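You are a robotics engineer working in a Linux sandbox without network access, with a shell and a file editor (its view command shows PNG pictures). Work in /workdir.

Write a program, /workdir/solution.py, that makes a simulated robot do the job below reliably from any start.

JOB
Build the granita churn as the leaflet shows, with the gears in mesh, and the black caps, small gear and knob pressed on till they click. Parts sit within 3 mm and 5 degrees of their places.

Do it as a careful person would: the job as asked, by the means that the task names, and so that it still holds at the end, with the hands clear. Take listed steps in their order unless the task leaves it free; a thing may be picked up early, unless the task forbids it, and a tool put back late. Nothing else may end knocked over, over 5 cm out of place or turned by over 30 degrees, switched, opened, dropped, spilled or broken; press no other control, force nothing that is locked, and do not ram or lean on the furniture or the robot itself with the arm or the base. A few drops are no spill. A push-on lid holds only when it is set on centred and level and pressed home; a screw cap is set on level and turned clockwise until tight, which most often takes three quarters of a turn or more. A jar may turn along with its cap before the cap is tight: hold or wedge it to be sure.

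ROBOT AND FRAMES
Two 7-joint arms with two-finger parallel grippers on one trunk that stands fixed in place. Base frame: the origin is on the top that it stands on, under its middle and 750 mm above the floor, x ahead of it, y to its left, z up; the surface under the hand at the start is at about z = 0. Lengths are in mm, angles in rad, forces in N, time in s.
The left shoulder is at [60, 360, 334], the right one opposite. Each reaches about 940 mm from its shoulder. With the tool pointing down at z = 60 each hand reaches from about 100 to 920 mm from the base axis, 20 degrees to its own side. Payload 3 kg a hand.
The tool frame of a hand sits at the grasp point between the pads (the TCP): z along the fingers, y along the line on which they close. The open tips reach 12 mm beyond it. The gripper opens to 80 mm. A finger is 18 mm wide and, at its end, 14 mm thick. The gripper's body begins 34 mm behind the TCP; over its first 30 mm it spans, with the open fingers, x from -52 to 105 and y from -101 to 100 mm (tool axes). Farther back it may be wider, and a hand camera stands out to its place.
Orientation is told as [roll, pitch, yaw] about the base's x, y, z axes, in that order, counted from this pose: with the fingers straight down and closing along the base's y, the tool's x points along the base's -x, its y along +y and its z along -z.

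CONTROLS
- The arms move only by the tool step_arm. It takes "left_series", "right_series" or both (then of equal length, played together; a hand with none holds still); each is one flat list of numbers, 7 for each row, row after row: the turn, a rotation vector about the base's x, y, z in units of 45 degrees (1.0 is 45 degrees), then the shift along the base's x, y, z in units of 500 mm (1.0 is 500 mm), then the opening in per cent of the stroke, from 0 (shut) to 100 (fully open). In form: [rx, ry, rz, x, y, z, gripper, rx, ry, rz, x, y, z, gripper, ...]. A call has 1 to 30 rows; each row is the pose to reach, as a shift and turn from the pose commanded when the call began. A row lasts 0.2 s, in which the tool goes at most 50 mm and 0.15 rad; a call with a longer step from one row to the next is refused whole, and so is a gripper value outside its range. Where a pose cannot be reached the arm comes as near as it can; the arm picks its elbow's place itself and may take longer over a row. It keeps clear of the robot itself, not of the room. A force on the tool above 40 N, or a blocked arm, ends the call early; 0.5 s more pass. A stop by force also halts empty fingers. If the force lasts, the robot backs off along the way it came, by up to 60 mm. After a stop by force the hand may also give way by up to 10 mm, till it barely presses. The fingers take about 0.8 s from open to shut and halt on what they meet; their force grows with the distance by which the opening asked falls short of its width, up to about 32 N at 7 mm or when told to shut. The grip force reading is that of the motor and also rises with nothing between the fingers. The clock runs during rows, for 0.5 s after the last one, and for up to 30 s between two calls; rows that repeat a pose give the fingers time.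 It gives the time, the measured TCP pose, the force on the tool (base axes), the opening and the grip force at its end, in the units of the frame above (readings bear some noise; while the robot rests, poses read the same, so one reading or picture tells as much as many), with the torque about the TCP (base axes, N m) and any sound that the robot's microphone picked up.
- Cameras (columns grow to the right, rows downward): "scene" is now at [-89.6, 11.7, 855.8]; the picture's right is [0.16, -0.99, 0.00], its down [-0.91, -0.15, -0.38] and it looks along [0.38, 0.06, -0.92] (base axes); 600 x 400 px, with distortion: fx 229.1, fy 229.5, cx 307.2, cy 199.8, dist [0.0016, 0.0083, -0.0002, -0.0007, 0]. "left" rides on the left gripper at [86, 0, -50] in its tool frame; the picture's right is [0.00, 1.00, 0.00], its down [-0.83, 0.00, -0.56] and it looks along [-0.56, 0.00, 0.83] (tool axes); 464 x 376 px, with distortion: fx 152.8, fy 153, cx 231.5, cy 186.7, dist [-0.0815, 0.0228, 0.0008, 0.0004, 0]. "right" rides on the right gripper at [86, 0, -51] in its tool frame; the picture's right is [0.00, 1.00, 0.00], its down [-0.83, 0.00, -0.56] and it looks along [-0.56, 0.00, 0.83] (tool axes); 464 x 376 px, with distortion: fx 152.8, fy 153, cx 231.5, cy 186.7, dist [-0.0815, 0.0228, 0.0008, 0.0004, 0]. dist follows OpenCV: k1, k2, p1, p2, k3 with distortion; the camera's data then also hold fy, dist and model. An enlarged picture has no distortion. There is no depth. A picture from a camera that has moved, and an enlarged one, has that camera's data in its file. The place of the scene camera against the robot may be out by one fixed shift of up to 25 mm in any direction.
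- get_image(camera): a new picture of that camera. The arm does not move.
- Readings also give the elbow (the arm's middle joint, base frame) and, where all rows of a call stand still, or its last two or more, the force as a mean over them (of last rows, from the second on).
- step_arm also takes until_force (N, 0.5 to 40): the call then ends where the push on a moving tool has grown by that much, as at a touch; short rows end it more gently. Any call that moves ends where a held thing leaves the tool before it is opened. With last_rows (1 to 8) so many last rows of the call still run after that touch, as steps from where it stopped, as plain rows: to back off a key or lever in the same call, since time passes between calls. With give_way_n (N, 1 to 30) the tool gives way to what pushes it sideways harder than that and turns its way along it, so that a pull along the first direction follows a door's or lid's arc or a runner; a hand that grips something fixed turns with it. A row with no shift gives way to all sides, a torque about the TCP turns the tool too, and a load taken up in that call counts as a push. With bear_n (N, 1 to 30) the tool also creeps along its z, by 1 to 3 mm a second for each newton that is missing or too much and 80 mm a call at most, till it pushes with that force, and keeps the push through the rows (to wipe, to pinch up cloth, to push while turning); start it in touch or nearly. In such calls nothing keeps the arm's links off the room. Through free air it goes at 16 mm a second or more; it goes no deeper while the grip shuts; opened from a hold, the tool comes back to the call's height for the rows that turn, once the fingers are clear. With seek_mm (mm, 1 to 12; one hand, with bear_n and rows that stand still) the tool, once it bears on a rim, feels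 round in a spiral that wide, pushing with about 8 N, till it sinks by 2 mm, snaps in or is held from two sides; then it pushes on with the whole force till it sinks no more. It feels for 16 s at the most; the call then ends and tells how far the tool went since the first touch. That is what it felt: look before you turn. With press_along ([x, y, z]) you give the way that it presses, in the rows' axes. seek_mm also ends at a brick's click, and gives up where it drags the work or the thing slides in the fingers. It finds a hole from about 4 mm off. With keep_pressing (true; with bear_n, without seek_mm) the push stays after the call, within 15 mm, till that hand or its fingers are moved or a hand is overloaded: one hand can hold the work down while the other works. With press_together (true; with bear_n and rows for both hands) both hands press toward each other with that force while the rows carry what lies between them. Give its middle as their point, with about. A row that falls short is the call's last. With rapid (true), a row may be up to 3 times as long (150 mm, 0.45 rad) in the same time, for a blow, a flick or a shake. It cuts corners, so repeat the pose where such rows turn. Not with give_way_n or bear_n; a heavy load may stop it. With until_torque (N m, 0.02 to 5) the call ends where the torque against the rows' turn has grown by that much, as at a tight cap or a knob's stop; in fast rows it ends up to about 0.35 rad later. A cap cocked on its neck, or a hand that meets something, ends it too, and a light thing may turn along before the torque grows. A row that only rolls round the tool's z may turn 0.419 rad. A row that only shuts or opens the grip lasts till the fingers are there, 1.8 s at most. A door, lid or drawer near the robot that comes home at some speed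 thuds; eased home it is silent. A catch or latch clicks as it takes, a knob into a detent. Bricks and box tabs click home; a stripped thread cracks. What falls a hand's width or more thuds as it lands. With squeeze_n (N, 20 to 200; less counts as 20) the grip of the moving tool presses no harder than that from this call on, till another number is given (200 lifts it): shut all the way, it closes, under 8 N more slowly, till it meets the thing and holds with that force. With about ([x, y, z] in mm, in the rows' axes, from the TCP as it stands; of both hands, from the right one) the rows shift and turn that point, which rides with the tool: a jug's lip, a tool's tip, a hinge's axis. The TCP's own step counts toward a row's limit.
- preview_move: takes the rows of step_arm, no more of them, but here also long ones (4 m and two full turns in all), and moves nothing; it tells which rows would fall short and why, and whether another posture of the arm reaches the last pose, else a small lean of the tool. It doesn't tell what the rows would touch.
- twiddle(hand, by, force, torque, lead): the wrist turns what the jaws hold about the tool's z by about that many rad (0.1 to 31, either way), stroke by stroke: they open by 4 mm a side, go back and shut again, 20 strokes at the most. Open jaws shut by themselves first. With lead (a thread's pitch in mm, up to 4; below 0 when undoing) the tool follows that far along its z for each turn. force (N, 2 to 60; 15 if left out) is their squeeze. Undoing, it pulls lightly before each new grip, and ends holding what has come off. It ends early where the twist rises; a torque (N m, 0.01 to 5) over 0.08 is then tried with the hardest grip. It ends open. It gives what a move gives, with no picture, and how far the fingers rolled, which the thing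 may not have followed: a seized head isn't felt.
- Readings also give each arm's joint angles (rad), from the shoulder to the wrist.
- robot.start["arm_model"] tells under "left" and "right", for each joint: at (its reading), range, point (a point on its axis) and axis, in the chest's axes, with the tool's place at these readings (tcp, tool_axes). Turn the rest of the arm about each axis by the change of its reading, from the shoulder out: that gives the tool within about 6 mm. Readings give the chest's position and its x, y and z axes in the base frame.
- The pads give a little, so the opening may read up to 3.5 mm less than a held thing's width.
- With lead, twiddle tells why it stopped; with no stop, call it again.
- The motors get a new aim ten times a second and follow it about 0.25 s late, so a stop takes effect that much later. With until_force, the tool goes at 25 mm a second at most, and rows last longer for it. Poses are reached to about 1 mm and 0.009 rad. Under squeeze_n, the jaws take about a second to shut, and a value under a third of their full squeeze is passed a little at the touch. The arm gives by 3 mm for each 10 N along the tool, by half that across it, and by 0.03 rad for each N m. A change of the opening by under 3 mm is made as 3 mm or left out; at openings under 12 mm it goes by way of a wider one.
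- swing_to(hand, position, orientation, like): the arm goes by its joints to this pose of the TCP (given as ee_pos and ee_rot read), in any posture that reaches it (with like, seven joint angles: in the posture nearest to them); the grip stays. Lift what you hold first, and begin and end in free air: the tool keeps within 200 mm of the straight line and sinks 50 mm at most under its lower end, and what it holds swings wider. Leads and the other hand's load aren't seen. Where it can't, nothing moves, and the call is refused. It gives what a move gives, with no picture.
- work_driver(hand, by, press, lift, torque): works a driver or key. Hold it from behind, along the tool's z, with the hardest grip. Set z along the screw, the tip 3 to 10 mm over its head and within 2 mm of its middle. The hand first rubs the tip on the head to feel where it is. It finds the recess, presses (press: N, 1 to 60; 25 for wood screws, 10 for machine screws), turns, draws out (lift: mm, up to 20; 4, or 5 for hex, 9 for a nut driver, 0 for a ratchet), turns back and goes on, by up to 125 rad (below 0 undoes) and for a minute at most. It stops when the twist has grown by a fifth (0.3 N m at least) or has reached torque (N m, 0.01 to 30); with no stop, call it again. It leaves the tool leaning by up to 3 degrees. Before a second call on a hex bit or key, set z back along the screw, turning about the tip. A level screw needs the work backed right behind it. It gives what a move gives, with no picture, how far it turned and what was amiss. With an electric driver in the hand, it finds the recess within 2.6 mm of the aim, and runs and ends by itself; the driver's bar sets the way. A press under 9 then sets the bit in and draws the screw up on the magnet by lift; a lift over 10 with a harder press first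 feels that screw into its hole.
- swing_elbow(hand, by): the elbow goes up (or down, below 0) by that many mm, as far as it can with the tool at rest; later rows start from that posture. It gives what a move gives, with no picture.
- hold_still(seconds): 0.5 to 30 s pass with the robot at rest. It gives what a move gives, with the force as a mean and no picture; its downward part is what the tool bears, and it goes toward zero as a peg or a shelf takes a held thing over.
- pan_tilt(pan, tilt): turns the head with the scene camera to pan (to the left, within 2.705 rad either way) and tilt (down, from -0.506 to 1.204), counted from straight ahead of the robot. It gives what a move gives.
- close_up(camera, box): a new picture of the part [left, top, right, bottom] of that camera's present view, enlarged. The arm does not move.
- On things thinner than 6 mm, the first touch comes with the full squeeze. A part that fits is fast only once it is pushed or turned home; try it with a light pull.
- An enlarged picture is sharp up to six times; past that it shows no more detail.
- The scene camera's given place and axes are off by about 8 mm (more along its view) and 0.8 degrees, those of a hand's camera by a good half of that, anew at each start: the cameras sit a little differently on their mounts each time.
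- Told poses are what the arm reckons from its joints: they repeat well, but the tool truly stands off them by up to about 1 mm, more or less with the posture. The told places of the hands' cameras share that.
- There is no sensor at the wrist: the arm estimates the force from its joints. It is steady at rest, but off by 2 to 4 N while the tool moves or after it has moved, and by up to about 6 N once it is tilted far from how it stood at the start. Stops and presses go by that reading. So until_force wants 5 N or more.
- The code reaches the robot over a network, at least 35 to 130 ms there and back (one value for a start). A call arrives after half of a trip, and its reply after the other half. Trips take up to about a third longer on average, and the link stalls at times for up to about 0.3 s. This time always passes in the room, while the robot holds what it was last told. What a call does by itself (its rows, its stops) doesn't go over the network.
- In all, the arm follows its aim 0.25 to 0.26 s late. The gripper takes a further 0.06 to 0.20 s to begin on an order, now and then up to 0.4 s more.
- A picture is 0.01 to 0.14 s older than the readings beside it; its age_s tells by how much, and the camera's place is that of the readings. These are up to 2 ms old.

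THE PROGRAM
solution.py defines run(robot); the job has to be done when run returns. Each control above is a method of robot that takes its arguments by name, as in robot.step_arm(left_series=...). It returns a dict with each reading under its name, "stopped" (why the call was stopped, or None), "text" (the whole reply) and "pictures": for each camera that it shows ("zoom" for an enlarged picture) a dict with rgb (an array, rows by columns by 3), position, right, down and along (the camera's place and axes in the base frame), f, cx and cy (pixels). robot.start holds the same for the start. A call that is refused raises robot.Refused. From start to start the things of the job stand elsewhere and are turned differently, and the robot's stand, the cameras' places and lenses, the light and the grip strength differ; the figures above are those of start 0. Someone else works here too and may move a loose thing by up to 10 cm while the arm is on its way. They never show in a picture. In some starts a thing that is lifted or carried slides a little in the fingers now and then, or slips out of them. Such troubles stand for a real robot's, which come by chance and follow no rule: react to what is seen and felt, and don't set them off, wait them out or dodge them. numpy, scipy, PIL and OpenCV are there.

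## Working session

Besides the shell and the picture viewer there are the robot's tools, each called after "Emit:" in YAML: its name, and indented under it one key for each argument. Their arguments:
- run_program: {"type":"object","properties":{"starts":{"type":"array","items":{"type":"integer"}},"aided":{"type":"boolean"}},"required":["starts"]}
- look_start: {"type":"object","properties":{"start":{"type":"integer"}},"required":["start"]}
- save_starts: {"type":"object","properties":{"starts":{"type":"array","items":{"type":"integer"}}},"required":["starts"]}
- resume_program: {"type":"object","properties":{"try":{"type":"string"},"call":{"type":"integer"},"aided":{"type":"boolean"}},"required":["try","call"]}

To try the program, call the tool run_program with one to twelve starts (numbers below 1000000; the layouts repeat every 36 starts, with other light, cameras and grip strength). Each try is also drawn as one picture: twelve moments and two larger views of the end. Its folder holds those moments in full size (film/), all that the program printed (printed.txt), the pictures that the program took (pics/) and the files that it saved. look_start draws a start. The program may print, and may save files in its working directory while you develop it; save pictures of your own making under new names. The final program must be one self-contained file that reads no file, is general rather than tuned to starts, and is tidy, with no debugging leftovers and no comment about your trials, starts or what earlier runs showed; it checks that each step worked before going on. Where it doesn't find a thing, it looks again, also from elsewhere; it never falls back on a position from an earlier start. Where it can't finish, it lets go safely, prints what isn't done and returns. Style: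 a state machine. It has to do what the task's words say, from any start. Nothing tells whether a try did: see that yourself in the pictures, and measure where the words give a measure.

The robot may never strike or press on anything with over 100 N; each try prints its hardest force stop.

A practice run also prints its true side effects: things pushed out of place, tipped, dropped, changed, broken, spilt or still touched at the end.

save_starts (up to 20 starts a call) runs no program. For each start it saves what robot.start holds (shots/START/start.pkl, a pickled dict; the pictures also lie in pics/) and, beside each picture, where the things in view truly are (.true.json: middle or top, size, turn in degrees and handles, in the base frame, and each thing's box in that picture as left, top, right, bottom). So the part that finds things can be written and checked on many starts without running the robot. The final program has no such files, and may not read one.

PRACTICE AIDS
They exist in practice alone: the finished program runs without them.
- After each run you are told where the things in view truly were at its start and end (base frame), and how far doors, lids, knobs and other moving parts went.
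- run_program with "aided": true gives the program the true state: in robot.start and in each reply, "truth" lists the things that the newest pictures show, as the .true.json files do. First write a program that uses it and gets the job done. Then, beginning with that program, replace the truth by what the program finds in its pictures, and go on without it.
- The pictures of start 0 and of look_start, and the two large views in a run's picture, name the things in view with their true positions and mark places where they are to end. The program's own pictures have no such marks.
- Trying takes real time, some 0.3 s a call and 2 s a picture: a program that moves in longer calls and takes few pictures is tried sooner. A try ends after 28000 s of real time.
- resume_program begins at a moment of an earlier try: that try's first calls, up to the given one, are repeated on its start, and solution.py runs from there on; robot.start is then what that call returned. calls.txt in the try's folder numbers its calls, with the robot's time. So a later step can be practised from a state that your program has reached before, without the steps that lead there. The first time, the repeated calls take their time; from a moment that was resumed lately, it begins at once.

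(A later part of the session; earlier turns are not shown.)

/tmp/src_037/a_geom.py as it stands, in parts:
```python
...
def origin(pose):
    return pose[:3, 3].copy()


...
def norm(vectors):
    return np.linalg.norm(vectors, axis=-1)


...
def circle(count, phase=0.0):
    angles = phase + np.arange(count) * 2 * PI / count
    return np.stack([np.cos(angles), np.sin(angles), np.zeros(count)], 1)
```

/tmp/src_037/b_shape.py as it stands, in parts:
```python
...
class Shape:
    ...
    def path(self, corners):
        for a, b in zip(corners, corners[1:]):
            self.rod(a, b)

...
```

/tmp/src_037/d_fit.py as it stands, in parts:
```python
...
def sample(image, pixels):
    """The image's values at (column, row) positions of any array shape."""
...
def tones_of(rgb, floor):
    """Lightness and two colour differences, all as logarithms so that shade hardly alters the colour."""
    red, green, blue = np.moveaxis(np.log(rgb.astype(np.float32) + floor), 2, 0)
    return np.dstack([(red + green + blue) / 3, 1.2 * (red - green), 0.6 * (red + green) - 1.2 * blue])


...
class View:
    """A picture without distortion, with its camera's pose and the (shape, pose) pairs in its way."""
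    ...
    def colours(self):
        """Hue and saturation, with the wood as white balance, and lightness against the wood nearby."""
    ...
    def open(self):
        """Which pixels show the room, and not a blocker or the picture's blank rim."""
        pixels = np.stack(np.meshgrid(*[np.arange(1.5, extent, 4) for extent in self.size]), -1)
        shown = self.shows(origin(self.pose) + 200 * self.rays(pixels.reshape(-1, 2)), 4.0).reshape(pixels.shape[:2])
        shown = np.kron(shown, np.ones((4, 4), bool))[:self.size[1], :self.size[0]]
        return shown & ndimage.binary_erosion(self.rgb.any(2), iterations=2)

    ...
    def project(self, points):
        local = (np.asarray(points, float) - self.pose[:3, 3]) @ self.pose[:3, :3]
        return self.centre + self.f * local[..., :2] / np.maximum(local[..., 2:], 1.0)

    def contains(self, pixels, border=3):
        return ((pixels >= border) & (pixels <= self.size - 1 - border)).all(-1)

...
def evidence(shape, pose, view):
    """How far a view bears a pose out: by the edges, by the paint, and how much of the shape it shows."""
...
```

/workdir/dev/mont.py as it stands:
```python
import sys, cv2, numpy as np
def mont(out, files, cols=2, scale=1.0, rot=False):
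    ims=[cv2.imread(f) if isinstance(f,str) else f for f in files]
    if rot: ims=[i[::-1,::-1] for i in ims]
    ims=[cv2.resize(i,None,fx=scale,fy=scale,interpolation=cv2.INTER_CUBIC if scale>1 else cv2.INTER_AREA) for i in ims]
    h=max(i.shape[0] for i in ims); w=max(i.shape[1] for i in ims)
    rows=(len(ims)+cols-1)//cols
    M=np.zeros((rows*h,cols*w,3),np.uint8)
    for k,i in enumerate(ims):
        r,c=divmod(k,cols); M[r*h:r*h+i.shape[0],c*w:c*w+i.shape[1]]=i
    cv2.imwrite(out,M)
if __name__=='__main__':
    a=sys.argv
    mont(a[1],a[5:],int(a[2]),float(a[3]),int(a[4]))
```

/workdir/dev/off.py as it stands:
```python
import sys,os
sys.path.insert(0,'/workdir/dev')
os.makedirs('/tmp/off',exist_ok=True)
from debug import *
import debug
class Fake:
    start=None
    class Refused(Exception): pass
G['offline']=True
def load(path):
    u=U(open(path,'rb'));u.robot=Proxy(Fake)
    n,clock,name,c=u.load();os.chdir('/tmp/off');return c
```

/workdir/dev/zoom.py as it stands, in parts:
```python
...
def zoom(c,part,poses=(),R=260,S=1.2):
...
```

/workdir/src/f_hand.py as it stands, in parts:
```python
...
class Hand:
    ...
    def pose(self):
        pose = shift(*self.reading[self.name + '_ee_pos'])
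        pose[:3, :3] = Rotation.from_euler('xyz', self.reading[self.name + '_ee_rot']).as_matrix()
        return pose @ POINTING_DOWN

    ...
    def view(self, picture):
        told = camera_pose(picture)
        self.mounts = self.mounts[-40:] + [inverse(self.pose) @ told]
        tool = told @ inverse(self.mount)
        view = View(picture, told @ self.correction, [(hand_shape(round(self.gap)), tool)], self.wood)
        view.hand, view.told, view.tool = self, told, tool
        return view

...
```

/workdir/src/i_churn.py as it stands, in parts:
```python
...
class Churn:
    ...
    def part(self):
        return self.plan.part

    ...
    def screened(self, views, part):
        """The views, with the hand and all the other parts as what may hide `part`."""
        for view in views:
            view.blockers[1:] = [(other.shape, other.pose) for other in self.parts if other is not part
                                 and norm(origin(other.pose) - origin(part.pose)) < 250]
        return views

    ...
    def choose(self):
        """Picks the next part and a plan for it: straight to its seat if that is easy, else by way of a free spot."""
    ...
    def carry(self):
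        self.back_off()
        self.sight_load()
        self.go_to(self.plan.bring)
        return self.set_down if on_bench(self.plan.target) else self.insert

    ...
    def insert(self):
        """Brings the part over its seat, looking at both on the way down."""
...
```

```bash
cd /workdir && cat src/a_geom.py src/e_arm.py; ls runs | tail -30; df -h /workdir | tail -1; nproc; free -g
```

```text
"""Builds the granita churn of the leaflet with a two-armed robot.

The program is a state machine (class Churn, at the end of the file). It rests on
  - shapes of the parts and of the hand, which serve both for seeing and for keeping clear,
  - an edge fitter that finds a shape's pose in calibrated pictures,
  - a survey that maps the bench and proposes where each part lies,
  - an arm model that chooses postures and ways between them.
Lengths are in mm, angles in rad; a pose is a 4 x 4 matrix.
"""
import collections
import functools
import itertools

import cv2
import numpy as np
from scipy import ndimage
from scipy.sparse.csgraph import dijkstra
from scipy.spatial import ConvexHull, cKDTree
from scipy.spatial.transform import Rotation

# ---------------------------------------------------------------- poses

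PI = np.pi
X, Y, Z = np.eye(3)
POINTING_DOWN = np.diag([-1.0, 1.0, -1.0, 1.0])


def shift(x=0.0, y=0.0, z=0.0):
    pose = np.eye(4)
    pose[:3, 3] = x, y, z
    return pose


def turn(rotvec):
    pose = np.eye(4)
    pose[:3, :3] = cv2.Rodrigues(np.asarray(rotvec, float))[0]
    return pose


def standing(x, y, z=0.0, yaw=0.0):
    return shift(x, y, z) @ turn(Z * yaw)


def inverse(pose):
    back = np.eye(4)
    back[:3, :3] = pose[:3, :3].T
    back[:3, 3] = -pose[:3, :3].T @ pose[:3, 3]
    return back


def carry(pose, points):
    return np.asarray(points, float) @ pose[:3, :3].T + pose[:3, 3]


def tool_at(x, y, z, heading=0.0, lean=0.0):
    """A tool pose; the camera looks along `heading`, and a positive `lean` lifts the camera's side."""
    return standing(x, y, z, heading) @ turn(Y * lean) @ POINTING_DOWN


def origin(pose):
    return pose[:3, 3].copy()


def yaw_of(pose):
    return np.arctan2(pose[1, 0], pose[0, 0])


def tilt_of(pose):
    return np.arccos(np.clip(pose[2, 2], -1, 1))


def wrap(angle, period=2 * PI):
    return (angle + period / 2) % period - period / 2


def norm(vectors):
    return np.linalg.norm(vectors, axis=-1)


def unit(vectors):
    return vectors / np.maximum(norm(vectors), 1e-9)[..., None]


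def rotvec_between(start, end):
    """The turn, about the base's axes, that takes one pose's axes to the other's."""
    return Rotation.from_matrix(end[:3, :3] @ start[:3, :3].T).as_rotvec()


def nudged(pose, step):
    """The pose shifted by step[:3] and turned by step[3:], both in its own axes."""
    return pose @ shift(*step[:3]) @ turn(step[3:])


def raised(pose, height):
    return shift(z=height) @ pose


def circle(count, phase=0.0):
    angles = phase + np.arange(count) * 2 * PI / count
    return np.stack([np.cos(angles), np.sin(angles), np.zeros(count)], 1)


# ---------------------------------------------------------------- the arms' geometry

UPPER_ARM, FOREARM, WRIST = np.array([82.5, 0, 316]), np.array([-82.5, 0, 384]), np.array([-88.0, 0, 207])
MAST_BALLS = np.array([(21 - 0.2 * z, 0, z, 22) for z in range(120, 800, 30)] + [(-110, 0, 850, 80)], float)
# Balls (x, y, z, radius) around each link of the right arm, in that link's frame.
LINK_BALLS = [np.array(balls, float) for balls in (
    [(0, 0, 110, 62), (0, 0, 190, 62), (30, 0, 265, 62), (82.5, 50, 316, 62), (82.5, -50, 316, 62)],
    [(-70, 0, 60, 62), (-82.5, 0, 130, 60), (-82.5, 0, 195, 58)],
    [(0, 55, -130, 45), (0, 75, -65, 42), (0, 60, 0, 60)],
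    [(0, 0, 0, 56), (-88, 0, -35, 50), (-88, 0, 20, 50), (-88, 0, 75, 48)],
    [(0, y, -68, 40) for y in (-70, -25, 25, 70)] + [(90, 0, -68, 26), (-40, 0, -65, 28),
                                                     (0, 45, -12, 26), (0, -45, -12, 26), (0, 0, -10, 24)])]
UPPER_BALLS, HAND_BALLS = len(LINK_BALLS[0]), len(LINK_BALLS[-1])


def about_z(angles):
    cos, sin, zero = np.cos(angles), np.sin(angles), np.zeros_like(angles)
    return np.stack([cos, -sin, zero, sin, cos, zero, zero, zero, zero + 1], -1).reshape(zero.shape + (3, 3))


def about_y(angles):
    cos, sin, zero = np.cos(angles), np.sin(angles), np.zeros_like(angles)
    return np.stack([cos, zero, sin, zero, zero + 1, zero, -sin, zero, cos], -1).reshape(zero.shape + (3, 3))


def ball_gaps(balls, others):
    """The least gap between each set of `balls` and the `others`."""
    apart = norm(balls[..., None, :3] - others[:, :3]) - balls[..., None, 3] - others[:, 3]
    return apart.min((-2, -1))


class Arm:
    """Kinematics of one arm; the left one is the mirror image of the right."""

    def __init__(self, model, chest):
        self.side = np.sign(model['axis'][0][2])
        self.signs = np.where(np.arange(7) % 2, 1.0, self.side)
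        self.shoulder = np.add(model['point'][0], chest)
        self.limits = np.array(model['range'])
        x, y, top = self.shoulder
        self.column = np.array([(x, y, z, 66) for z in np.arange(40, top - 30, 50)]
                               + [(x, y, top, 90), (x - 80, y, 45, 85)])

    def links(self, joints):
        """The (origin, axes) of the upper arm, elbow, forearm, wrist and tool."""
        q = np.moveaxis(np.asarray(joints, float) * self.signs, -1, 0)
        upper = about_z(q[0]) @ about_y(q[1]) @ about_z(q[2])
        lower = upper @ about_y(q[3])
        fore = lower @ about_z(q[4])
        hand = fore @ about_y(q[5])
        elbow = self.shoulder + upper @ UPPER_ARM
        wrist = elbow + lower @ FOREARM
        return [(self.shoulder + 0 * elbow, upper), (elbow, lower), (wrist, fore), (wrist, hand),
                (wrist + hand @ WRIST, hand @ about_z(q[6]))]

    def tool(self, joints):
        pose = np.eye(4)
        pose[:3, 3], pose[:3, :3] = self.links(joints)[-1]
        return pose

    def balls(self, joints, load=np.zeros((0, 4))):
        """Balls around the moving links, and around the `load` (tool frame), for each posture."""
        sets = []
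        mirrored = [balls * (1, self.side, 1, 1) for balls in LINK_BALLS]
        for (place, axes), balls in zip(self.links(joints), mirrored[:-1] + [np.vstack([load, mirrored[-1]])]):
            centres = place[..., None, :] + balls[:, :3] @ np.swapaxes(axes, -1, -2)
            sets.append(np.concatenate([centres, np.broadcast_to(balls[:, 3:], centres.shape[:-1] + (1,))], -1))
        return np.concatenate(sets, -2)

    def postures(self, pose, count=200):
        """The ways to reach a pose with the elbow more or less up, out of `count` angles of the last joint."""
        last = np.linspace(*self.limits[6], count + 2)[1:-1] * self.side
        hand = pose[:3, :3] @ about_z(-last)
        wrist = origin(pose) - self.shoulder - hand @ WRIST
        in_hand = np.einsum('nji,nj->ni', hand, wrist)
        a, b = norm(UPPER_ARM), norm(FOREARM)
        branches = []
        with np.errstate(invalid='ignore'):
            bend = (np.arccos(((wrist ** 2).sum(1) - a * a - b * b) / (2 * a * b))
                    + np.arctan2(UPPER_ARM[0], UPPER_ARM[2]) - np.arctan2(FOREARM[0], FOREARM[2]))
            in_lower = about_y(-bend) @ UPPER_ARM + FOREARM
            spread = np.arccos(in_lower[:, 2] / np.hypot(in_hand[:, 0], in_hand[:, 2]))
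            for flip in (1, -1):
                nod = wrap(flip * spread - np.arctan2(in_hand[:, 0], in_hand[:, 2]) - 1.3) + 1.3
                in_fore = np.einsum('nij,nj->ni', about_y(nod), in_hand)
                twist = wrap(np.arctan2(0 * bend, in_lower[:, 0]) - np.arctan2(in_fore[:, 1], in_fore[:, 0]))
                upper = hand @ about_y(-nod) @ about_z(-twist) @ about_y(-bend)
                for lean in (1, -1):
                    branches.append(np.stack([np.arctan2(lean * upper[:, 1, 2], lean * upper[:, 0, 2]),
                                              lean * np.arccos(np.clip(upper[:, 2, 2], -1, 1)),
                                              np.arctan2(lean * upper[:, 2, 1], -lean * upper[:, 2, 0]),
                                              bend, twist, nod, last], 1))
            joints = np.vstack(branches) * self.signs
            return joints[(self.slack(joints) > 0.03).all(1) & (np.abs(joints[:, 2]) < 1.4)]

    def slack(self, joints):
        """How far each joint is from its stops; a stretched elbow counts as at a stop."""
        low = np.where(np.arange(7) == 3, 0.62, self.limits[:, 0])
        return np.minimum(joints - low, self.limits[:, 1] - joints)


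class Trunk:
    """The robot's fixed parts, and the fences that its own guard draws around each arm's foot and shoulder."""

    SHOULDER_FENCE = 135.0

    def __init__(self, shoulders):
        self.shape, self.shoulders, self.axes = trunk_shape(shoulders), np.array(shoulders), np.array(shoulders)[:, :2]
        fences = [(x, y, z) + (FOOT_RADIUS + 4) * circle(120) for x, y in self.axes for z in range(4, 260, 5)]
        outside = self.shape.skin[norm(self.shape.skin[:, None, :2] - self.axes).min(1) > FOOT_RADIUS + 2]
        self.balls = np.vstack([as_balls(outside, 4.0), as_balls(np.vstack(fences), 0.0)])

    def way_out(self, points):
        """The shift that takes points on the bench out from under the arms' feet."""
        nearest = min((points[:, None, :2] - self.axes).reshape(-1, 2), key=norm)
        return np.r_[unit(nearest) * max(FOOT_RADIUS + 7 - norm(nearest), 0), 0]


class Room:
    """What an arm has to keep clear of: small balls on things, the bench, the walls and the rest of the robot."""

    def __init__(self, things, walls, trunk, robot_balls):
        self.things = np.vstack([things, trunk.balls])
        self.walls, self.trunk, self.robot_balls = np.array(walls), trunk, robot_balls
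        self.tree = cKDTree(self.things[:, :3], balanced_tree=False)

    def around_hand(self, pose, gap):
        """The room left around the gripper; the fingertips may come close to the bench."""
        corners = carry(pose, hand_corners(round(gap)))
        if corners[:8, 2].min() < 0.8:
            return -1.0
        room = min(30.0, corners[8:, 2].min(), (self.walls - corners[:, :2]).min(),
                   norm(corners[:, None] - self.trunk.shoulders).min() - Trunk.SHOULDER_FENCE)
        near = self.things[self.tree.query_ball_point(carry(pose, Z * -55), 150)]
        local = carry(inverse(pose), near[:, :3])
        close = (np.abs(local[:, 0] - 28) < 115) & (local[:, 2] < 42)
        return (hand_shape(round(gap)).distance(local[close]) - near[close, 3]).min(initial=room)

    def around_points(self, points):
        apart, index = self.tree.query(points, eps=0.08, distance_upper_bound=130)
        return apart - self.things[np.minimum(index, len(self.things) - 1), 3]

    def around_arm(self, arm, joints, load=np.zeros((0, 4)), with_hand=True):
        """The room left around the arm in each posture."""
        balls = arm.balls(joints, load)
        tested = balls if with_hand else balls[..., :-HAND_BALLS - len(load), :]
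        room = np.min([self.around_points(tested[..., :3]), tested[..., 2], (self.walls - tested[..., :2]).min(-1)], 0)
        return np.min([(room - tested[..., 3]).min(-1), ball_gaps(tested, self.robot_balls),
                       ball_gaps(balls[..., UPPER_BALLS + 1:, :], arm.column) + 8], 0)

    def around_trunk(self, points):
        return self.trunk.shape.distance(points).min()

    def best_posture(self, arm, poses, bound=np.inf):
        """The cost of the best way through `poses`, and its posture at the first; None if none is within `bound`."""
        chain = []
        for pose in reversed(poses):
            options = arm.postures(pose)
            if not len(options):
                return None
            chain.insert(0, options[norm(chain[0][:, None] - options).argmin(1)] if chain else options)
        joints = np.stack(chain, 1)
        joints = joints[np.abs(np.diff(joints, axis=1)).max((1, 2), initial=0) < 0.9]
        cost = (joints ** 2 @ (0.04, 0, 0.5, 0, 0.15, 0, 0)).max(1)
        cost += 6 * np.maximum(0.25 - arm.slack(joints), 0).sum(2).max(1)
        order = cost.argsort()[:min(40, (cost < bound).sum())]
        if not len(order):
            return None
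        room = self.around_arm(arm, joints[order], with_hand=False).min(1)
        cost = np.where(room > 12, cost[order] + np.maximum(60 - room, 0) / 25, np.inf)
        return (cost.min(), joints[order[cost.argmin()], 0]) if cost.min() < bound else None

    def waypoints(self, arm, start, goal, load):
        """Clear postures scattered around the straight way between two, with the hand hardly more tilted."""
        dice, count = np.random.default_rng(0), 1500
        shares = np.clip(dice.uniform(-0.3, 1.3, (count, 1)), 0, 1)
        scatter = dice.normal(size=(count, 7)) * dice.uniform(0.08, 0.6, (count, 1))
        scatter[:, 5] = 0.3 * scatter[:, 5] - scatter[:, 1] - scatter[:, 3]
        joints = np.vstack([start, goal, start + shares * (goal - start) + scatter * (1, 0.8, 0.6, 0.8, 0.4, 1, 1)])
        tilts = np.arccos(-arm.links(joints)[-1][1][:, 2, 2].clip(-1, 1))
        joints = joints[2:][(tilts[2:] < tilts[:2].max() + 0.45) & (arm.slack(joints[2:]) > 0.08).all(1)]
        return joints[self.around_arm(arm, joints, load) > 35][:130]

    def routes(self, arm, start, goal, load):
        """Yields clear ways between two postures as lists of postures, the shorter ones first."""
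        ends = self.around_arm(arm, np.array([start, goal]), load)

        @functools.cache
        def clear(a, b):
            joints = np.linspace(nodes[a], nodes[b], 2 + int(np.abs(nodes[b] - nodes[a]).max() / 0.04))
            needed = np.min([np.full(len(joints), 25.0)] + [room - 4 + 25 * np.abs(joints - end)[:, :6].max(1)
                                                            for end, room in zip((start, goal), ends)], 0)
            return (self.around_arm(arm, joints, load) > needed).all()

        nodes = np.array([start, goal])
        if clear(0, 1):
            yield [goal]
        nodes = np.vstack([nodes, self.waypoints(arm, start, goal, load)])
        lengths = norm((nodes[:, None] - nodes) * (1, 1, 0.7, 0.8, 0.5, 0.5, 0.3)) + 0.3
        lengths[0, 1] = np.inf
        for _ in range(900):
            before, way = dijkstra(lengths, indices=0, return_predecessors=True)[1], [1]
            while way[0] > 0:
                way.insert(0, before[way[0]])
            if way[0] < 0:
                return
            legs = list(zip(way, way[1:]))
            blocked = next((leg for leg in legs[:1] + legs[:0:-1] if not clear(*sorted(leg))), None)
            if blocked is None:
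                yield list(nodes[way[1:]])
            lengths[blocked or legs[0]] = np.inf
035_start70
036_start40
036_start43
036_start48
036_start49
036_start50
036_start52
036_start75
037_start75
037_start77
037_start78
037_start80
037_start81
037_start82
037_start83
038_start82
039_start72
039_start73
039_start74
039_start89
039_start90
039_start91
039_start93
040_start103
040_start105
040_start106
040_start78
040_start82
040_start91
040_start93
/dev/vda        252G  9.1G   73G  12% /
2
               total        used        free      shared  buff/cache   available
Mem:               3           0           3           0           0           3
Swap:              0           0           0
```

```bash
cd /workdir && grep -n -E "STATE check" -A22 runs/040_start103/log.txt | grep -E "fit|local|TROUBLE|STATE" | cut -c1-220 | tail -30; for r in 039 040; do grep -h " local" runs/$r*/log.txt | awk '{for(i=1;i<=NF;i++) if($i=="merit") print $3, $(i+1)}' ; done | sort | awk '{a[$1]=a[$1]" "$2} END{for(k in a) print k, a[k]}' | cut -c1-330
```

```text
174- 178.9 STATE choose 2 chiller pack calls 141
176- 178.9 STATE approach 2 chiller pack calls 141
179- 185.3 STATE grasp 2 chiller pack calls 144
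186- 191.9      fit fit_load [-0.07  0.3  -0.32  0.03 -0.14  0.01] 0.86
213: 216.2 STATE check 2 chiller pack calls 171
219- 220.9      fit sight_stand [ 0.11 -0.15  0.01  0.    0.    0.05] 0.91
220- 220.9      fit sight_built [-0.22 -0.26 -0.09  0.    0.    0.22] 0.69
221- 220.9      fit sight_built [-0.22 -0.26 -0.09  0.    0.    0.22] 0.69
222- 220.9      local chiller pack [   0.22   56.46   11.91    0.      0.   -179.78] merit 0.64 mine [ 445.5 -401.5   59. ] true [445.0, -401.0, 59.0] yaw -88.0 tilt 0 z [12.0, 106.0]
223- 220.9 STATE choose 3 chiller pack calls 178
225- 220.9 STATE approach 3 chiller pack calls 178
228- 224.9 STATE grasp 3 chiller pack calls 181
235- 231.7      fit fit_load [-0.23  0.17  0.29  0.39 -0.37  0.08] 0.95
272: 256.9 STATE check 3 chiller pack calls 208
278- 266.9      fit sight_stand [-0.15  0.05 -0.11  0.    0.   -0.18] 0.88
279- 266.9      fit sight_built [-0.43  0.56 -0.69  0.    0.   -0.09] 0.79
280- 266.9      fit sight_built [ 0.56  0.54 -1.66  0.    0.   -0.14] 0.77
281- 266.9      local chiller pack [-55.64   0.43  11.31   0.     0.   -90.09] merit 0.56 mine [ 387.3 -347.8   58.2] true [387.0, -347.0, 59.0] yaw -178.0 tilt 0 z [12.0, 106.0]
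282- 266.9 STATE choose 4 chiller pack calls 215
284- 266.9 STATE approach 4 can calls 215
287- 271.9 STATE grasp 4 can calls 218
294- 278.5      fit fit_load [-0.13  0.54  0.34  0.01  0.03  0.01] 0.94
333: 305.3 STATE check 4 can calls 247
339- 310.5      fit sight_stand [ 0.02  0.27 -0.11  0.    0.   -0.08] 0.88
340- 310.5      fit sight_built [0.65 0.64 0.78 0.   0.   0.  ] 0.84
341- 310.5      fit sight_built [-0.34 -0.35  1.76  0.    0.    0.  ] 0.84
342- 310.5 TROUBLE the can is not on its seat
343- 310.5 STATE recover 4 can calls 254
345- 312.2 STATE resume 4 can calls 255
346- 312.2 STATE seek 4 can calls 255
can  0.38 0.44 0.45 0.45 0.46 0.46 0.47 0.47 0.48 0.48 0.48 0.49 0.51
small  0.63 0.63 0.69 0.69 0.72 0.72 0.73 0.74 0.75 0.76 0.78
cap  0.64 0.64 0.66 0.73 0.74 0.75 0.75 0.75 0.76 0.77 0.78 0.78 0.78 0.79 0.8 0.8 0.8 0.82 0.82 0.83 0.83 0.84 0.84 0.85 0.87 0.87
lid  0.73 0.74 0.75 0.76 0.77 0.77 0.78 0.79 0.8 0.81 0.81 0.82 0.83
large  0.63 0.65 0.65 0.66 0.67 0.68 0.69 0.71 0.72 0.73 0.74
knob  0.58 0.63 0.64 0.66 0.66 0.67 0.68 0.71 0.71 0.72 0.73
chiller  0.44 0.51 0.53 0.54 0.54 0.55 0.56 0.57 0.59 0.6 0.6 0.6 0.61 0.61 0.61 0.62 0.62 0.63 0.64 0.64 0.64 0.64 0.64 0.65 0.65 0.65 0.65 0.66 0.66 0.67 0.67 0.67 0.67 0.67 0.68 0.68 0.68 0.68 0.68 0.69 0.7 0.7 0.7 0.71 0.71 0.71 0.71 0.72 0.72 0.72 0.73 0.73 0.74 0.74 0.76 0.78
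bridge  0.69 0.83 0.83 0.83 0.84 0.85 0.86 0.86 0.86 0.88 0.89 0.89 0.91
paddle  0.45 0.47 0.48 0.49 0.5 0.5 0.5 0.5 0.5 0.51 0.51 0.51 0.52
```

```bash
cd /workdir && grep -n -B14 -A6 "TROUBLE" runs/040_start82/log.txt | cut -c1-230 | head -70; grep -n -B8 -A3 "TROUBLE" runs/040_start93/log.txt | cut -c1-230 | head -40
```

```text
80- 121.6      fit sight_stand [0.41 0.14 0.   0.   0.   0.05] 0.89
81- 124.0    step_ r (4, [0.8, -0.1, -107.1], 0)  -> [353.1, -415.3, 187.0] F [-0.8, 0.0, 1.3] gap 19.7  
82- 124.8    step_ r (1, [-0.6, -0.0, 0.4], 0)  -> [352.8, -415.2, 187.0] F [-0.3, 0.3, 0.8] gap 19.7  
83- 125.6    step_ r (1, [-0.3, -0.1, 0.4], 0)  -> [353.0, -415.2, 187.4] F [0.0, -0.4, 0.3] gap 19.7  
84- 126.5    step_ r (1, [-0.5, -0.1, 0.0], 0)  -> [351.6, -415.3, 187.9] F [1.5, 2.2, -0.7] gap 19.7  
85- 126.5      fit fit_load [ 0.22  0.08  0.23  0.24 -0.88 -0.04] 0.88
86- 126.5      edges 225
87- 126.5      fit sight_stand [ 0.11 -0.22 -0.01  0.    0.   -0.01] 0.95
88- 127.7    step_ r (1, [1.0, 0.1, -11.8], 0)  -> [352.5, -415.9, 175.9] F [-0.9, 1.5, -0.6] gap 19.7  
89- 128.5    step_ r (1, [0.1, 0.7, 0.2], 0)  -> [352.8, -414.2, 175.7] F [-0.8, 1.6, -0.1] gap 19.7  
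90- 129.4    step_ r (1, [-0.2, -1.0, 0.4], 0)  -> [352.3, -415.1, 176.5] F [0.9, 1.8, -1.3] gap 19.7  
91- 129.4 STATE lower 0 chiller pack calls 95
92- 131.6    step_ r (8, [-0.0, -0.0, -12.0], 0) {'until_force': 7.0} -> [352.8, -415.5, 164.7] F [1.3, -1.3, -0.4] gap 19.7  
93- 135.0    step_ r (16, [-0.0, -0.0, -61.1], 0) {'until_force': 7.0} -> [353.0, -415.3, 119.8] F [0.1, 1.3, 2.0] gap 0.0 stopped in row 13 (right hand): the held thing left the tool 
94: 135.0 TROUBLE the right hand has lost its load
95- 135.0 STATE recover 0 chiller pack calls 97
96- 135.0 STATE release 0 chiller pack calls 97
97- 136.2    step_ r (1, [0.0, 0.0, 0.0], 29)  -> [352.8, -415.3, 119.8] F [-0.4, 0.9, 0.4] gap 29.0  
98- 138.0    step_ r (6, [0.0, 0.0, 64.3], 29)  -> [352.0, -415.4, 184.0] F [-0.9, 0.7, -0.8] gap 29.0  
99- 139.7    step_ r (5, [0.1, 0.2, 110.1], 29)  -> [352.6, -415.4, 294.2] F [2.0, 0.9, 0.2] gap 29.0  
100- 139.7 STATE check 0 chiller pack calls 100
--
170- 186.2      plan chiller pack right cost 4.14 grasp 66 2.2 fetch 2.91 [ 250. -186.   95.   -0.   46.   97.] bring 1.23 [ 356. -530.  106.    0.   46.  -88.] cpu 1.6
171- 186.2 STATE approach 2 chiller pack calls 144
172- 190.9    swing r   -> [249.4, -185.7, 224.9] F [1.0, 0.0, -0.1] gap 79.7  
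173- 190.9      settle [-0.25 -0.54  0.43] at [ 249.96 -188.7     7.69] 0.87
174- 190.9 STATE grasp 2 chiller pack calls 147
175- 192.1    step_ r (1, [0.0, 0.0, 0.0], 78)  -> [249.7, -186.0, 225.0] F [0.9, -0.2, -0.4] gap 79.7  
176- 193.6    step_ r (4, [0.0, -0.8, -95.4], 78)  -> [250.0, -187.0, 128.9] F [1.4, -0.3, 0.5] gap 79.7  
177- 193.6      settle [0.21 0.2  0.39] at [ 250.14 -188.47    8.07] 0.74
178- 195.6    step_ r (5, [-0.1, 0.4, -29.3], 78) {'until_force': 8.0} -> [250.1, -186.8, 100.2] F [-0.5, -0.6, 0.9] gap 79.7  
179- 196.6    step_ r (2, [-0.2, 0.2, -5.6], 78)  -> [249.4, -186.3, 94.2] F [2.5, 0.2, 1.3] gap 79.7  
180- 198.3    step_ r (1, [0.0, 0.0, 0.0], 0)  -> [249.8, -186.4, 94.4] F [1.2, -1.6, -0.8] gap 65.8  
181- 198.3      fit fit_load [-1.33  0.05  0.78  0.11  0.16  0.1 ] 0.85
182- 198.3 STATE carry 2 chiller pack calls 154
183- 200.0    step_ r (3, [0.0, 0.0, 35.2], 0)  -> [249.7, -186.3, 129.8] F [1.0, -0.6, -1.4] gap 40.3 stopped in row 3 (right hand): the held thing left the tool 
184: 200.0 TROUBLE the right hand has lost its load
185- 200.0 STATE recover 2 chiller pack calls 155
186- 201.6    step_ r (1, [0.0, 0.0, 0.0], 75)  -> [249.5, -186.4, 129.6] F [2.6, -1.0, -0.9] gap 75.1  
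187- 203.1    step_ r (4, [0.4, 0.1, 95.0], 75)  -> [250.2, -186.1, 224.9] F [3.6, 0.5, -1.4] gap 75.1  
188- 203.1 STATE resume 2 chiller pack calls 157
189- 203.1 STATE seek 2 chiller pack calls 157
190- 204.1    step_ r (1, [0.0, 0.0, 0.0], 80)  -> [250.2, -186.1, 224.7] F [3.2, 0.3, -1.4] gap 79.9  
645- 611.5    swing l   -> [593.0, 108.7, 375.1] F [0.6, -0.2, -0.9] gap 79.9  
646- 613.6    swing l   -> [486.1, -176.9, 154.6] F [-0.3, 0.0, -0.9] gap 79.9  
647- 613.6      settle [ 0.08  1.79 -8.52] at [ 485.92 -175.78   21.48] 0.82
648- 613.6 STATE grasp 10 small gear calls 495
649- 615.2    step_ l (1, [0.0, 0.0, 0.0], 28)  -> [486.5, -176.5, 155.1] F [-0.5, 0.2, -0.7] gap 28.3  
650- 616.6    step_ l (4, [-0.6, 0.7, -95.2], 28)  -> [485.7, -176.5, 60.0] F [0.0, 0.1, -0.4] gap 28.3  
651- 616.6      settle [-0.21  0.17  0.  ] at [ 485.66 -175.71   21.48] 0.84
652- 618.9    step_ l (6, [-0.0, 0.8, -30.1], 28) {'until_force': 8.0} -> [486.4, -175.1, 35.7] F [1.1, 0.5, -0.5] gap 28.3 stopped in row 6 (left hand): TOUCH 
653: 618.9 TROUBLE the left hand was stopped on its way
654- 618.9 STATE recover 10 small gear calls 499
655- 620.2    step_ l (1, [0.0, 0.0, 0.0], 26)  -> [486.2, -175.2, 35.7] F [0.9, 0.4, -1.1] gap 25.2  
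656- 621.5    step_ l (3, [0.0, 0.0, 24.2], 26)  -> [485.9, -175.0, 59.3] F [0.6, -0.4, -0.6] gap 25.2  
```

```bash
cd /workdir && for r in 037_start7[57] 037_start8 039 040; do for f in runs/$r*/log.txt; do awk '/STATE check/{m=0} /fit sight_built/{if($NF>m)m=$NF} / local /{print $3, m}' $f; done; done | sort | awk '{a[$1]=a[$1]" "$2} END{for(k in a) print k, a[k]}' | cut -c1-150; ls runs/040_start103/ck | head -30 | tr '\n' ' '; ls runs/040_start103/pics | head -5; grep -n -E "^ *(24[7-9]|25[0-5])" runs/040_start103/calls.txt | cut -c1-200; ls runs/040_start103/dbg | grep 0310
```

```text
can  0.88 0.88 0.91 0.94 0.96 0.96 0.96 0.96 0.96 0.97 0.97 0.97 0.98 0.99 0.99 0.99 0.99 0.99
small  0.63 0.64 0.66 0.68 0.7 0.71 0.71 0.72 0.74 0.74 0.74 0.75 0.76 0.77 0.77 0.78 0.8
cap  0.62 0.66 0.66 0.68 0.7 0.7 0.71 0.72 0.73 0.73 0.73 0.78 0.78 0.79 0.79 0.8 0.81 0.81 0.81 0.81 0.81 0.83 0.83 0.84 0.84 0.84 0.85 0.85 0.85 0.8
lid  0.67 0.74 0.76 0.78 0.79 0.8 0.8 0.81 0.81 0.82 0.83 0.84 0.84 0.85 0.86 0.87 0.87 0.88
large  0.62 0.64 0.64 0.64 0.64 0.64 0.67 0.67 0.69 0.7 0.71 0.71 0.71 0.71 0.73 0.74
knob  0.69 0.7 0.71 0.71 0.74 0.77 0.77 0.77 0.78 0.79 0.8 0.81 0.81 0.82 0.83 0.85 0.87 0.9
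chiller  0.57 0.63 0.64 0.64 0.65 0.66 0.66 0.67 0.67 0.67 0.68 0.68 0.68 0.69 0.69 0.7 0.7 0.7 0.7 0.7 0.7 0.7 0.71 0.71 0.71 0.71 0.72 0.73 0.73 0.7
bridge  0.8 0.82 0.82 0.84 0.84 0.85 0.85 0.86 0.86 0.87 0.87 0.87 0.87 0.9 0.92 0.92 0.93 0.95
paddle  0.77 0.79 0.81 0.84 0.85 0.86 0.86 0.88 0.89 0.9 0.9 0.9 0.9 0.91 0.91 0.92 0.92 0.93
0068_choose.pkl 0078_carry.pkl 0084_insert.pkl 0091_lower.pkl 0097_check.pkl 0104_choose.pkl 0115_carry.pkl 0121_insert.pkl 0128_lower.pkl 0134_check.pkl 0141_choose.pkl 0151_carry.pkl 0156_insert.pkl 0165_lower.pkl 0171_check.pkl 0178_choose.pkl 0188_carry.pkl 0194_insert.pkl 0202_lower.pkl 0208_check.pkl 0215_choose.pkl 0225_carry.pkl 0231_insert.pkl 0241_lower.pkl 0247_check.pkl 0254_recover.pkl 0255_seek.pkl 0291_choose.pkl 0291_recover.pkl 0291_seek.pkl 000_left.json
000_left.png
000_right.json
000_right.png
000_scene.json
247:247 305.3 s step_arm
248:248 306.8 s step_arm
249:249 308.0 s swing_to
250:250 308.1 s close_up
251:251 308.1 s close_up
252:252 310.5 s swing_to
253:253 310.5 s close_up
254:254 310.6 s close_up
255:255 312.2 s step_arm
0310.5_113_check.jpg
0310.5_114_check.jpg
0310.5_115_check.jpg
0310.5_116_check.jpg
0310.5_117_check.jpg
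0310.5_118_check.jpg
```

```bash
cd /workdir && python3 dev/mont.py /tmp/a.png 2 1 0 runs/040_start103/dbg/0310.5_115_check.jpg runs/040_start103/dbg/0310.5_116_check.jpg
```

```text
(no output)
```

View /tmp/a.png

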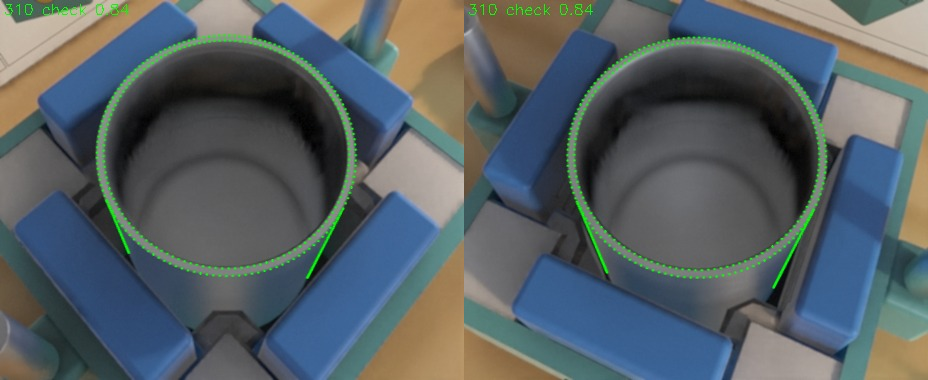

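```bash
cd /workdir && ls runs/040_start103/pics | grep -E "^25[0-5]"; cat runs/040_start103/pics/251*json | head -c 600; cat > /tmp/t.py <<'E'
import sys,json,glob
sys.path.insert(0,'/workdir/dev')
from off import *
c=load('/workdir/runs/040_start103/ck/0254_recover.pkl')
h=c.hand
def pic(f):
    d=json.load(open(f[:-4]+'.json'));d['rgb']=cv2.imread(f)[...,::-1].copy();return d
fs=sorted(glob.glob('/workdir/runs/040_start103/pics/*zoom.png'))
import re
for f in fs:
    n=int(re.findall(r'/(\d+)_',f)[-1])
    d=pic(f)
    if norm(np.array(d['position'])[:2]-origin(c.part.pose)[:2])<120 and 60<n<75+20:
        v=c.screened([h.view(d)],c.part)[0]
        print(f[-14:],np.round(d['position']),round(d['f']),np.round(evidence(c.part.shape,c.part.pose,v),2),v.wood,h.wood)
E
python3 /tmp/t.py
```

```text
250_zoom.json
250_zoom.png
254_zoom.json
254_zoom.png
s/070_zoom.png [ 401. -328.  340.] 330 [ 0.29 -0.47  0.84] [4.7  0.34 0.7 ] [4.65 0.34 0.7 ]
s/073_zoom.png [ 435. -445.  403.] 388 [ 0.15 -0.64  0.73] [4.62 0.35 0.73] [4.65 0.34 0.7 ]
s/075_zoom.png [ 359. -473.  341.] 341 [ 0.28 -0.47  0.87] [4.6  0.35 0.75] [4.65 0.34 0.7 ]
s/078_zoom.png [ 448. -451.  340.] 351 [ 0.26 -0.56  0.87] [4.67 0.34 0.72] [4.65 0.34 0.7 ]
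s/080_zoom.png [ 304. -392.  450.] 609 [ 0.13 -0.51  0.91] [4.64 0.35 0.75] [4.65 0.34 0.7 ]cat: 'runs/040_start103/pics/251*json': No such file or directory
```

```bash
cd /workdir && cat >> /tmp/t.py <<'E'
print('---')
for f in fs:
    n=int(re.findall(r'/(\d+)_',f)[-1])
    d=pic(f)
    if 58<n<68:
        v=c.screened([h.view(d)],c.part)[0]
        e=evidence(c.part.shape,c.part.pose,v)
        p=v.project(carry(c.part.pose,[(0,0,100)]))
        print(f[-14:],np.round(d['position']),round(d['f']),np.round(e,2),v.wood,[sample(x.astype(np.float32),p) for x in v.colours])
print(p6(c.part.local))
E
python3 /tmp/t.py | sed -n '/---/,$p'
```

```text
---
s/060_zoom.png [ 365. -196.  315.] 424 [0.51 0.29 0.6 ] [4.88 0.34 0.67] [array([208.82], dtype=float32), array([0.99], dtype=float32), array([-1.16], dtype=float32)]
s/063_zoom.png [250. -83. 334.] 572 [0.52 0.17 0.46] [4.89 0.34 0.68] [array([208.05], dtype=float32), array([0.77], dtype=float32), array([-0.85], dtype=float32)]
s/065_zoom.png [386.  26. 414.] 756 [0.45 0.23 0.43] [4.92 0.35 0.68] [array([209.3], dtype=float32), array([0.98], dtype=float32), array([-0.85], dtype=float32)]
[ 0.01  0.91 12.78  0.    0.   45.  ]
```

```bash
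cd /workdir && cat > /tmp/t.py <<'E'
import sys,json,glob,re
sys.path.insert(0,'/workdir/dev')
from off import *
c=load('/workdir/runs/040_start103/ck/0254_recover.pkl')
h=c.hand
def pic(f):
    d=json.load(open(f[:-4]+'.json'));d['rgb']=cv2.imread(f)[...,::-1].copy();return d
fs=sorted(glob.glob('/workdir/runs/040_start103/pics/*zoom.png'))
for f in fs:
    d=pic(f)
    if norm(np.array(d['position'])-origin(h.pose@h.mount))<3:
        v=c.screened([h.view(d)],c.part)[0]
        p=v.project(carry(c.part.pose,[(0,0,100)]))
        print(f[-14:],np.round(d['position']),round(d['f']),np.round(evidence(c.part.shape,c.part.pose,v),2),v.wood,h.wood,[sample(x.astype(np.float32),p) for x in v.colours])
        cv2.imwrite('/tmp/a.png',np.hstack([v.rgb[...,::-1],np.dstack([np.clip(v.colours[1]*400,0,255)]*3).astype(np.uint8)]))
E
python3 /tmp/t.py
```

```text
s/284_zoom.png [ 312. -440.  310.] 379 [ 0.85 -0.09  0.82] [4.54 0.35 0.75] [4.65 0.34 0.7 ] [array([250.45], dtype=float32), array([0.33], dtype=float32), array([-0.55], dtype=float32)]
s/285_zoom.png [ 312. -440.  310.] 618 [0.88 0.14 0.82] [4.57 0.33 0.71] [4.65 0.34 0.7 ] [array([249.44], dtype=float32), array([0.28], dtype=float32), array([-0.31], dtype=float32)]
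```

```bash
cd /workdir && cat dev/surv.py; cat > /tmp/t.py <<'E'
import sys,json,glob,re
sys.path.insert(0,'/workdir/dev')
from off import *
for run in sorted(glob.glob('/workdir/runs/03[4-9]*')+glob.glob('/workdir/runs/040*')):
    try:
        cl,wi,seen=pickle.load(open(run+'/views.pkl','rb'))
        ck=sorted(glob.glob(run+'/ck/*choose.pkl'))[0]
        c=load(ck)
    except Exception as e: continue
    out=[]
    vs=[View(p,pose,[],wood) for p,pose,tool,wood in cl]
    P={p.kind.name:p for p in c.parts}
    for name,pts in (('lid',circle(12)*28+Z*10.3),('stand',np.array([(a*52,b*52,84) for a in(1,-1) for b in (1,-1)])),('can',circle(8)*15+Z*60),('pack',0)):
        if name not in P: continue
        part=P[name];W=carry(part.pose,pts)
        v=min(vs,key=lambda v:norm(origin(v.pose)[:2]-origin(part.pose)[:2])+1000*(not v.contains(v.project(W)).all()))
        v.colours
        t=np.median(sample(tones_of(v.rgb,8),v.project(W)),0)
        d=t-v.wood
        out.append(f"{name} wood {v.wood[1]:.2f} {v.wood[2]:.2f} d {d[0]:5.2f} {d[1]+.26:5.2f} {d[2]+.52:5.2f}")
    print(run[-12:].rjust(12),' | '.join(out))
E
python3 /tmp/t.py | cut -c1-200
```

```text
"""Offline: map_bench from views.pkl."""
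from off import *
import resource
def views_of(d):
    cl,wd,seen=pickle.load(open(f'/workdir/runs/{d}/views.pkl','rb'));out=[]
    for vs in (cl,wd):
        out.append([View(p,pose,[(hand_shape(80),tool)],wood) for p,pose,tool,wood in vs])
    return out[0],out[1],seen
def redo(d):
    c=load('/workdir/runs/025_start2/ck/0076_choose.pkl');c.close_views,c.wide_views,seen=views_of(d)
    debug.SEEN.clear();debug.SEEN.update(seen)
    if os.path.exists('log.txt'): os.remove('log.txt')
    c.find_stand();bench_limits(c.wide_views);c.map_bench();return c
if __name__=='__main__':
    print('rss0',resource.getrusage(0).ru_maxrss//1024,time.process_time())
    c=redo(sys.argv[1]);print('rss',resource.getrusage(0).ru_maxrss//1024,time.process_time())
    print(open('log.txt').read()[-1500:])
/034_start44 lid wood 0.27 0.54 d  0.38  0.00 -0.00 | stand wood 0.31 0.61 d  0.45  0.01 -0.00 | can wood 0.26 0.52 d  0.06  0.00 -0.02
/034_start45 lid wood 0.30 0.54 d  0.42  0.00  0.01 | stand wood 0.30 0.54 d  0.47 -0.00  0.01 | can wood 0.30 0.53 d -0.41 -0.03 -0.06
/034_start46 lid wood 0.25 0.52 d  0.47 -0.00 -0.01 | stand wood 0.25 0.53 d  0.47 -0.01  0.01 | can wood 0.25 0.52 d  0.05  0.00 -0.01
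/034_start47 lid wood 0.26 0.48 d  0.39 -0.01  0.01 | stand wood 0.25 0.49 d  0.51 -0.00  0.01 | can wood 0.26 0.48 d  0.15 -0.02 -0.05
/034_start56 lid wood 0.28 0.56 d  0.36 -0.00 -0.02 | stand wood 0.26 0.50 d  0.51  0.00  0.02 | can wood 0.26 0.50 d -0.19 -0.00 -0.01
/034_start58 lid wood 0.22 0.45 d  0.50 -0.00 -0.00 | stand wood 0.22 0.44 d  0.49  0.01  0.02 | can wood 0.22 0.45 d  0.23 -0.03 -0.09
/035_start41 lid wood 0.22 0.45 d  0.45 -0.00  0.00 | stand wood 0.22 0.45 d  0.54  0.01  0.04 | can wood 0.22 0.45 d -0.05 -0.01 -0.01
/035_start42 lid wood 0.26 0.48 d  0.46 -0.01  0.01 | stand wood 0.25 0.49 d  0.51  0.00  0.01 | can wood 0.26 0.48 d  0.02 -0.01 -0.04
/035_start51 lid wood 0.29 0.48 d  0.37  0.01  0.02 | stand wood 0.29 0.48 d  0.55  0.00  0.02 | can wood 0.29 0.48 d  0.08 -0.02 -0.04
/035_start65 lid wood 0.29 0.52 d  0.34 -0.00  0.00 | stand wood 0.30 0.57 d  0.47 -0.01 -0.01 | can wood 0.29 0.52 d  0.19 -0.02 -0.05
/035_start67 lid wood 0.27 0.48 d  0.44 -0.00  0.00 | stand wood 0.26 0.47 d  0.45  0.00  0.01 | can wood 0.26 0.47 d -0.16 -0.01 -0.05
/035_start69 lid wood 0.26 0.51 d  0.47  0.00  0.02 | stand wood 0.26 0.51 d  0.51  0.01  0.01 | can wood 0.26 0.50 d -0.17  0.01  0.02
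/035_start70 lid wood 0.26 0.47 d  0.48 -0.00  0.00 | stand wood 0.30 0.49 d  0.54 -0.01 -0.01 | can wood 0.27 0.47 d -0.24 -0.01 -0.02
/036_start40 lid wood 0.25 0.55 d  0.43  0.00  0.02 | stand wood 0.30 0.62 d  0.47 -0.01 -0.02 | can wood 0.25 0.56 d  0.11 -0.02 -0.06
/036_start43 lid wood 0.28 0.44 d  0.42 -0.00  0.01 | stand wood 0.27 0.43 d  0.40  0.01  0.05 | can wood 0.26 0.44 d -0.17  0.01  0.03
/036_start48 lid wood 0.27 0.53 d  0.42  0.00  0.00 | stand wood 0.26 0.50 d  0.49 -0.01 -0.00 | can wood 0.26 0.52 d -0.28 -0.01  0.02
/036_start49 lid wood 0.26 0.50 d  0.39 -0.00 -0.00 | stand wood 0.27 0.50 d  0.47  0.00  0.01 | can wood 0.25 0.48 d -0.08 -0.03 -0.04
/036_start50 lid wood 0.23 0.40 d  0.40 -0.00  0.02 | stand wood 0.23 0.40 d  0.55  0.00  0.02 | can wood 0.23 0.40 d  0.02 -0.02 -0.04
/036_start52 lid wood 0.28 0.52 d  0.42  0.00  0.02 | stand wood 0.27 0.54 d  0.46  0.01  0.01 | can wood 0.29 0.54 d -0.32 -0.02 -0.05
/036_start75 lid wood 0.22 0.44 d  0.37 -0.00 -0.00 | stand wood 0.20 0.40 d  0.48  0.01  0.01 | can wood 0.20 0.42 d  0.06 -0.02 -0.06
/037_start75 lid wood 0.22 0.43 d  0.37  0.00 -0.00 | stand wood 0.20 0.40 d  0.48  0.00  0.01 | can wood 0.20 0.42 d  0.07 -0.02 -0.05
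/037_start77 lid wood 0.28 0.45 d  0.45 -0.01 -0.00 | stand wood 0.28 0.45 d  0.46  0.01  0.04 | can wood 0.27 0.44 d -0.11 -0.02 -0.03
/037_start78 lid wood 0.23 0.44 d  0.34 -0.00  0.01 | stand wood 0.23 0.45 d  0.49 -0.01  0.00 | can wood 0.23 0.43 d  0.02 -0.02 -0.04
/037_start80 lid wood 0.24 0.43 d  0.46  0.01  0.01 | stand wood 0.26 0.46 d  0.49 -0.00  0.01 | can wood 0.24 0.42 d -0.03 -0.01 -0.03
/037_start81 lid wood 0.29 0.57 d  0.54 -0.01 -0.01 | stand wood 0.30 0.58 d  0.37  0.01  0.03 | can wood 0.29 0.55 d -0.26 -0.02 -0.04
/037_start82 lid wood 0.27 0.49 d  0.44  0.00 -0.01 | stand wood 0.27 0.51 d  0.45  0.00 -0.00 | can wood 0.27 0.49 d  0.06 -0.00 -0.03
/037_start83 lid wood 0.26 0.49 d  0.43 -0.01  0.02 | stand wood 0.30 0.53 d  0.50  0.00  0.01 | can wood 0.26 0.49 d  0.09 -0.01 -0.02
/039_start72 lid wood 0.27 0.50 d  0.41 -0.00  0.01 | stand wood 0.27 0.50 d  0.55  0.00  0.01 | can wood 0.27 0.50 d -0.11 -0.01 -0.04
/039_start73 lid wood 0.27 0.52 d  0.48 -0.01  0.00 | stand wood 0.28 0.55 d  0.53 -0.01 -0.01 | can wood 0.28 0.55 d -0.12 -0.03 -0.03
/039_start74 lid wood 0.26 0.59 d  0.36  0.01 -0.01 | stand wood 0.27 0.59 d  0.48 -0.00 -0.01 | can wood 0.30 0.59 d -0.11  0.00 -0.02
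/039_start89 lid wood 0.32 0.61 d  0.30 -0.01  0.00 | stand wood 0.32 0.61 d  0.45 -0.01 -0.00 | can wood 0.21 0.46 d -0.12  0.01 -0.01
/039_start90 lid wood 0.26 0.48 d  0.44  0.00  0.02 | stand wood 0.27 0.50 d  0.45 -0.00  0.01 | can wood 0.26 0.48 d -0.03 -0.02 -0.04
/039_start91 lid wood 0.26 0.52 d  0.24  0.01  0.03 | stand wood 0.25 0.51 d  0.53  0.01  0.01 | can wood 0.26 0.53 d -0.01  0.00  0.02
/039_start93 lid wood 0.25 0.46 d  0.54  0.00  0.02 | stand wood 0.25 0.47 d  0.48 -0.00  0.00 | can wood 0.25 0.46 d -0.13  0.00  0.01
040_start103 lid wood 0.30 0.57 d  0.67  0.06  0.10 | stand wood 0.35 0.72 d  0.39  0.00 -0.06 | can wood 0.35 0.72 d -0.36 -0.09 -0.23
040_start105 lid wood 0.30 0.61 d  0.49 -0.01  0.01 | stand wood 0.31 0.63 d  0.52  0.00  0.00 | can wood 0.30 0.62 d -0.07 -0.01 -0.01
040_start106 lid wood 0.27 0.49 d  0.41 -0.00  0.00 | stand wood 0.31 0.54 d  0.45 -0.00 -0.01 | can wood 0.27 0.49 d -0.09 -0.02 -0.02
/040_start78 lid wood 0.23 0.44 d  0.35 -0.00  0.01 | stand wood 0.23 0.45 d  0.49 -0.00  0.00 | can wood 0.23 0.44 d  0.02 -0.01 -0.04
/040_start82 lid wood 0.27 0.49 d  0.43 -0.00 -0.01 | stand wood 0.27 0.52 d  0.45 -0.00 -0.01 | can wood 0.27 0.49 d  0.06 -0.01 -0.02
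/040_start91 lid wood 0.26 0.52 d  0.24  0.01  0.03 | stand wood 0.25 0.52 d  0.52 -0.00  0.01 | can wood 0.26 0.53 d -0.00  0.00 -0.00
/040_start93 lid wood 0.25 0.45 d  0.53  0.00  0.02 | stand wood 0.25 0.46 d  0.47 -0.00  0.00 | can wood 0.25 0.45 d -0.13  0.01  0.01
```

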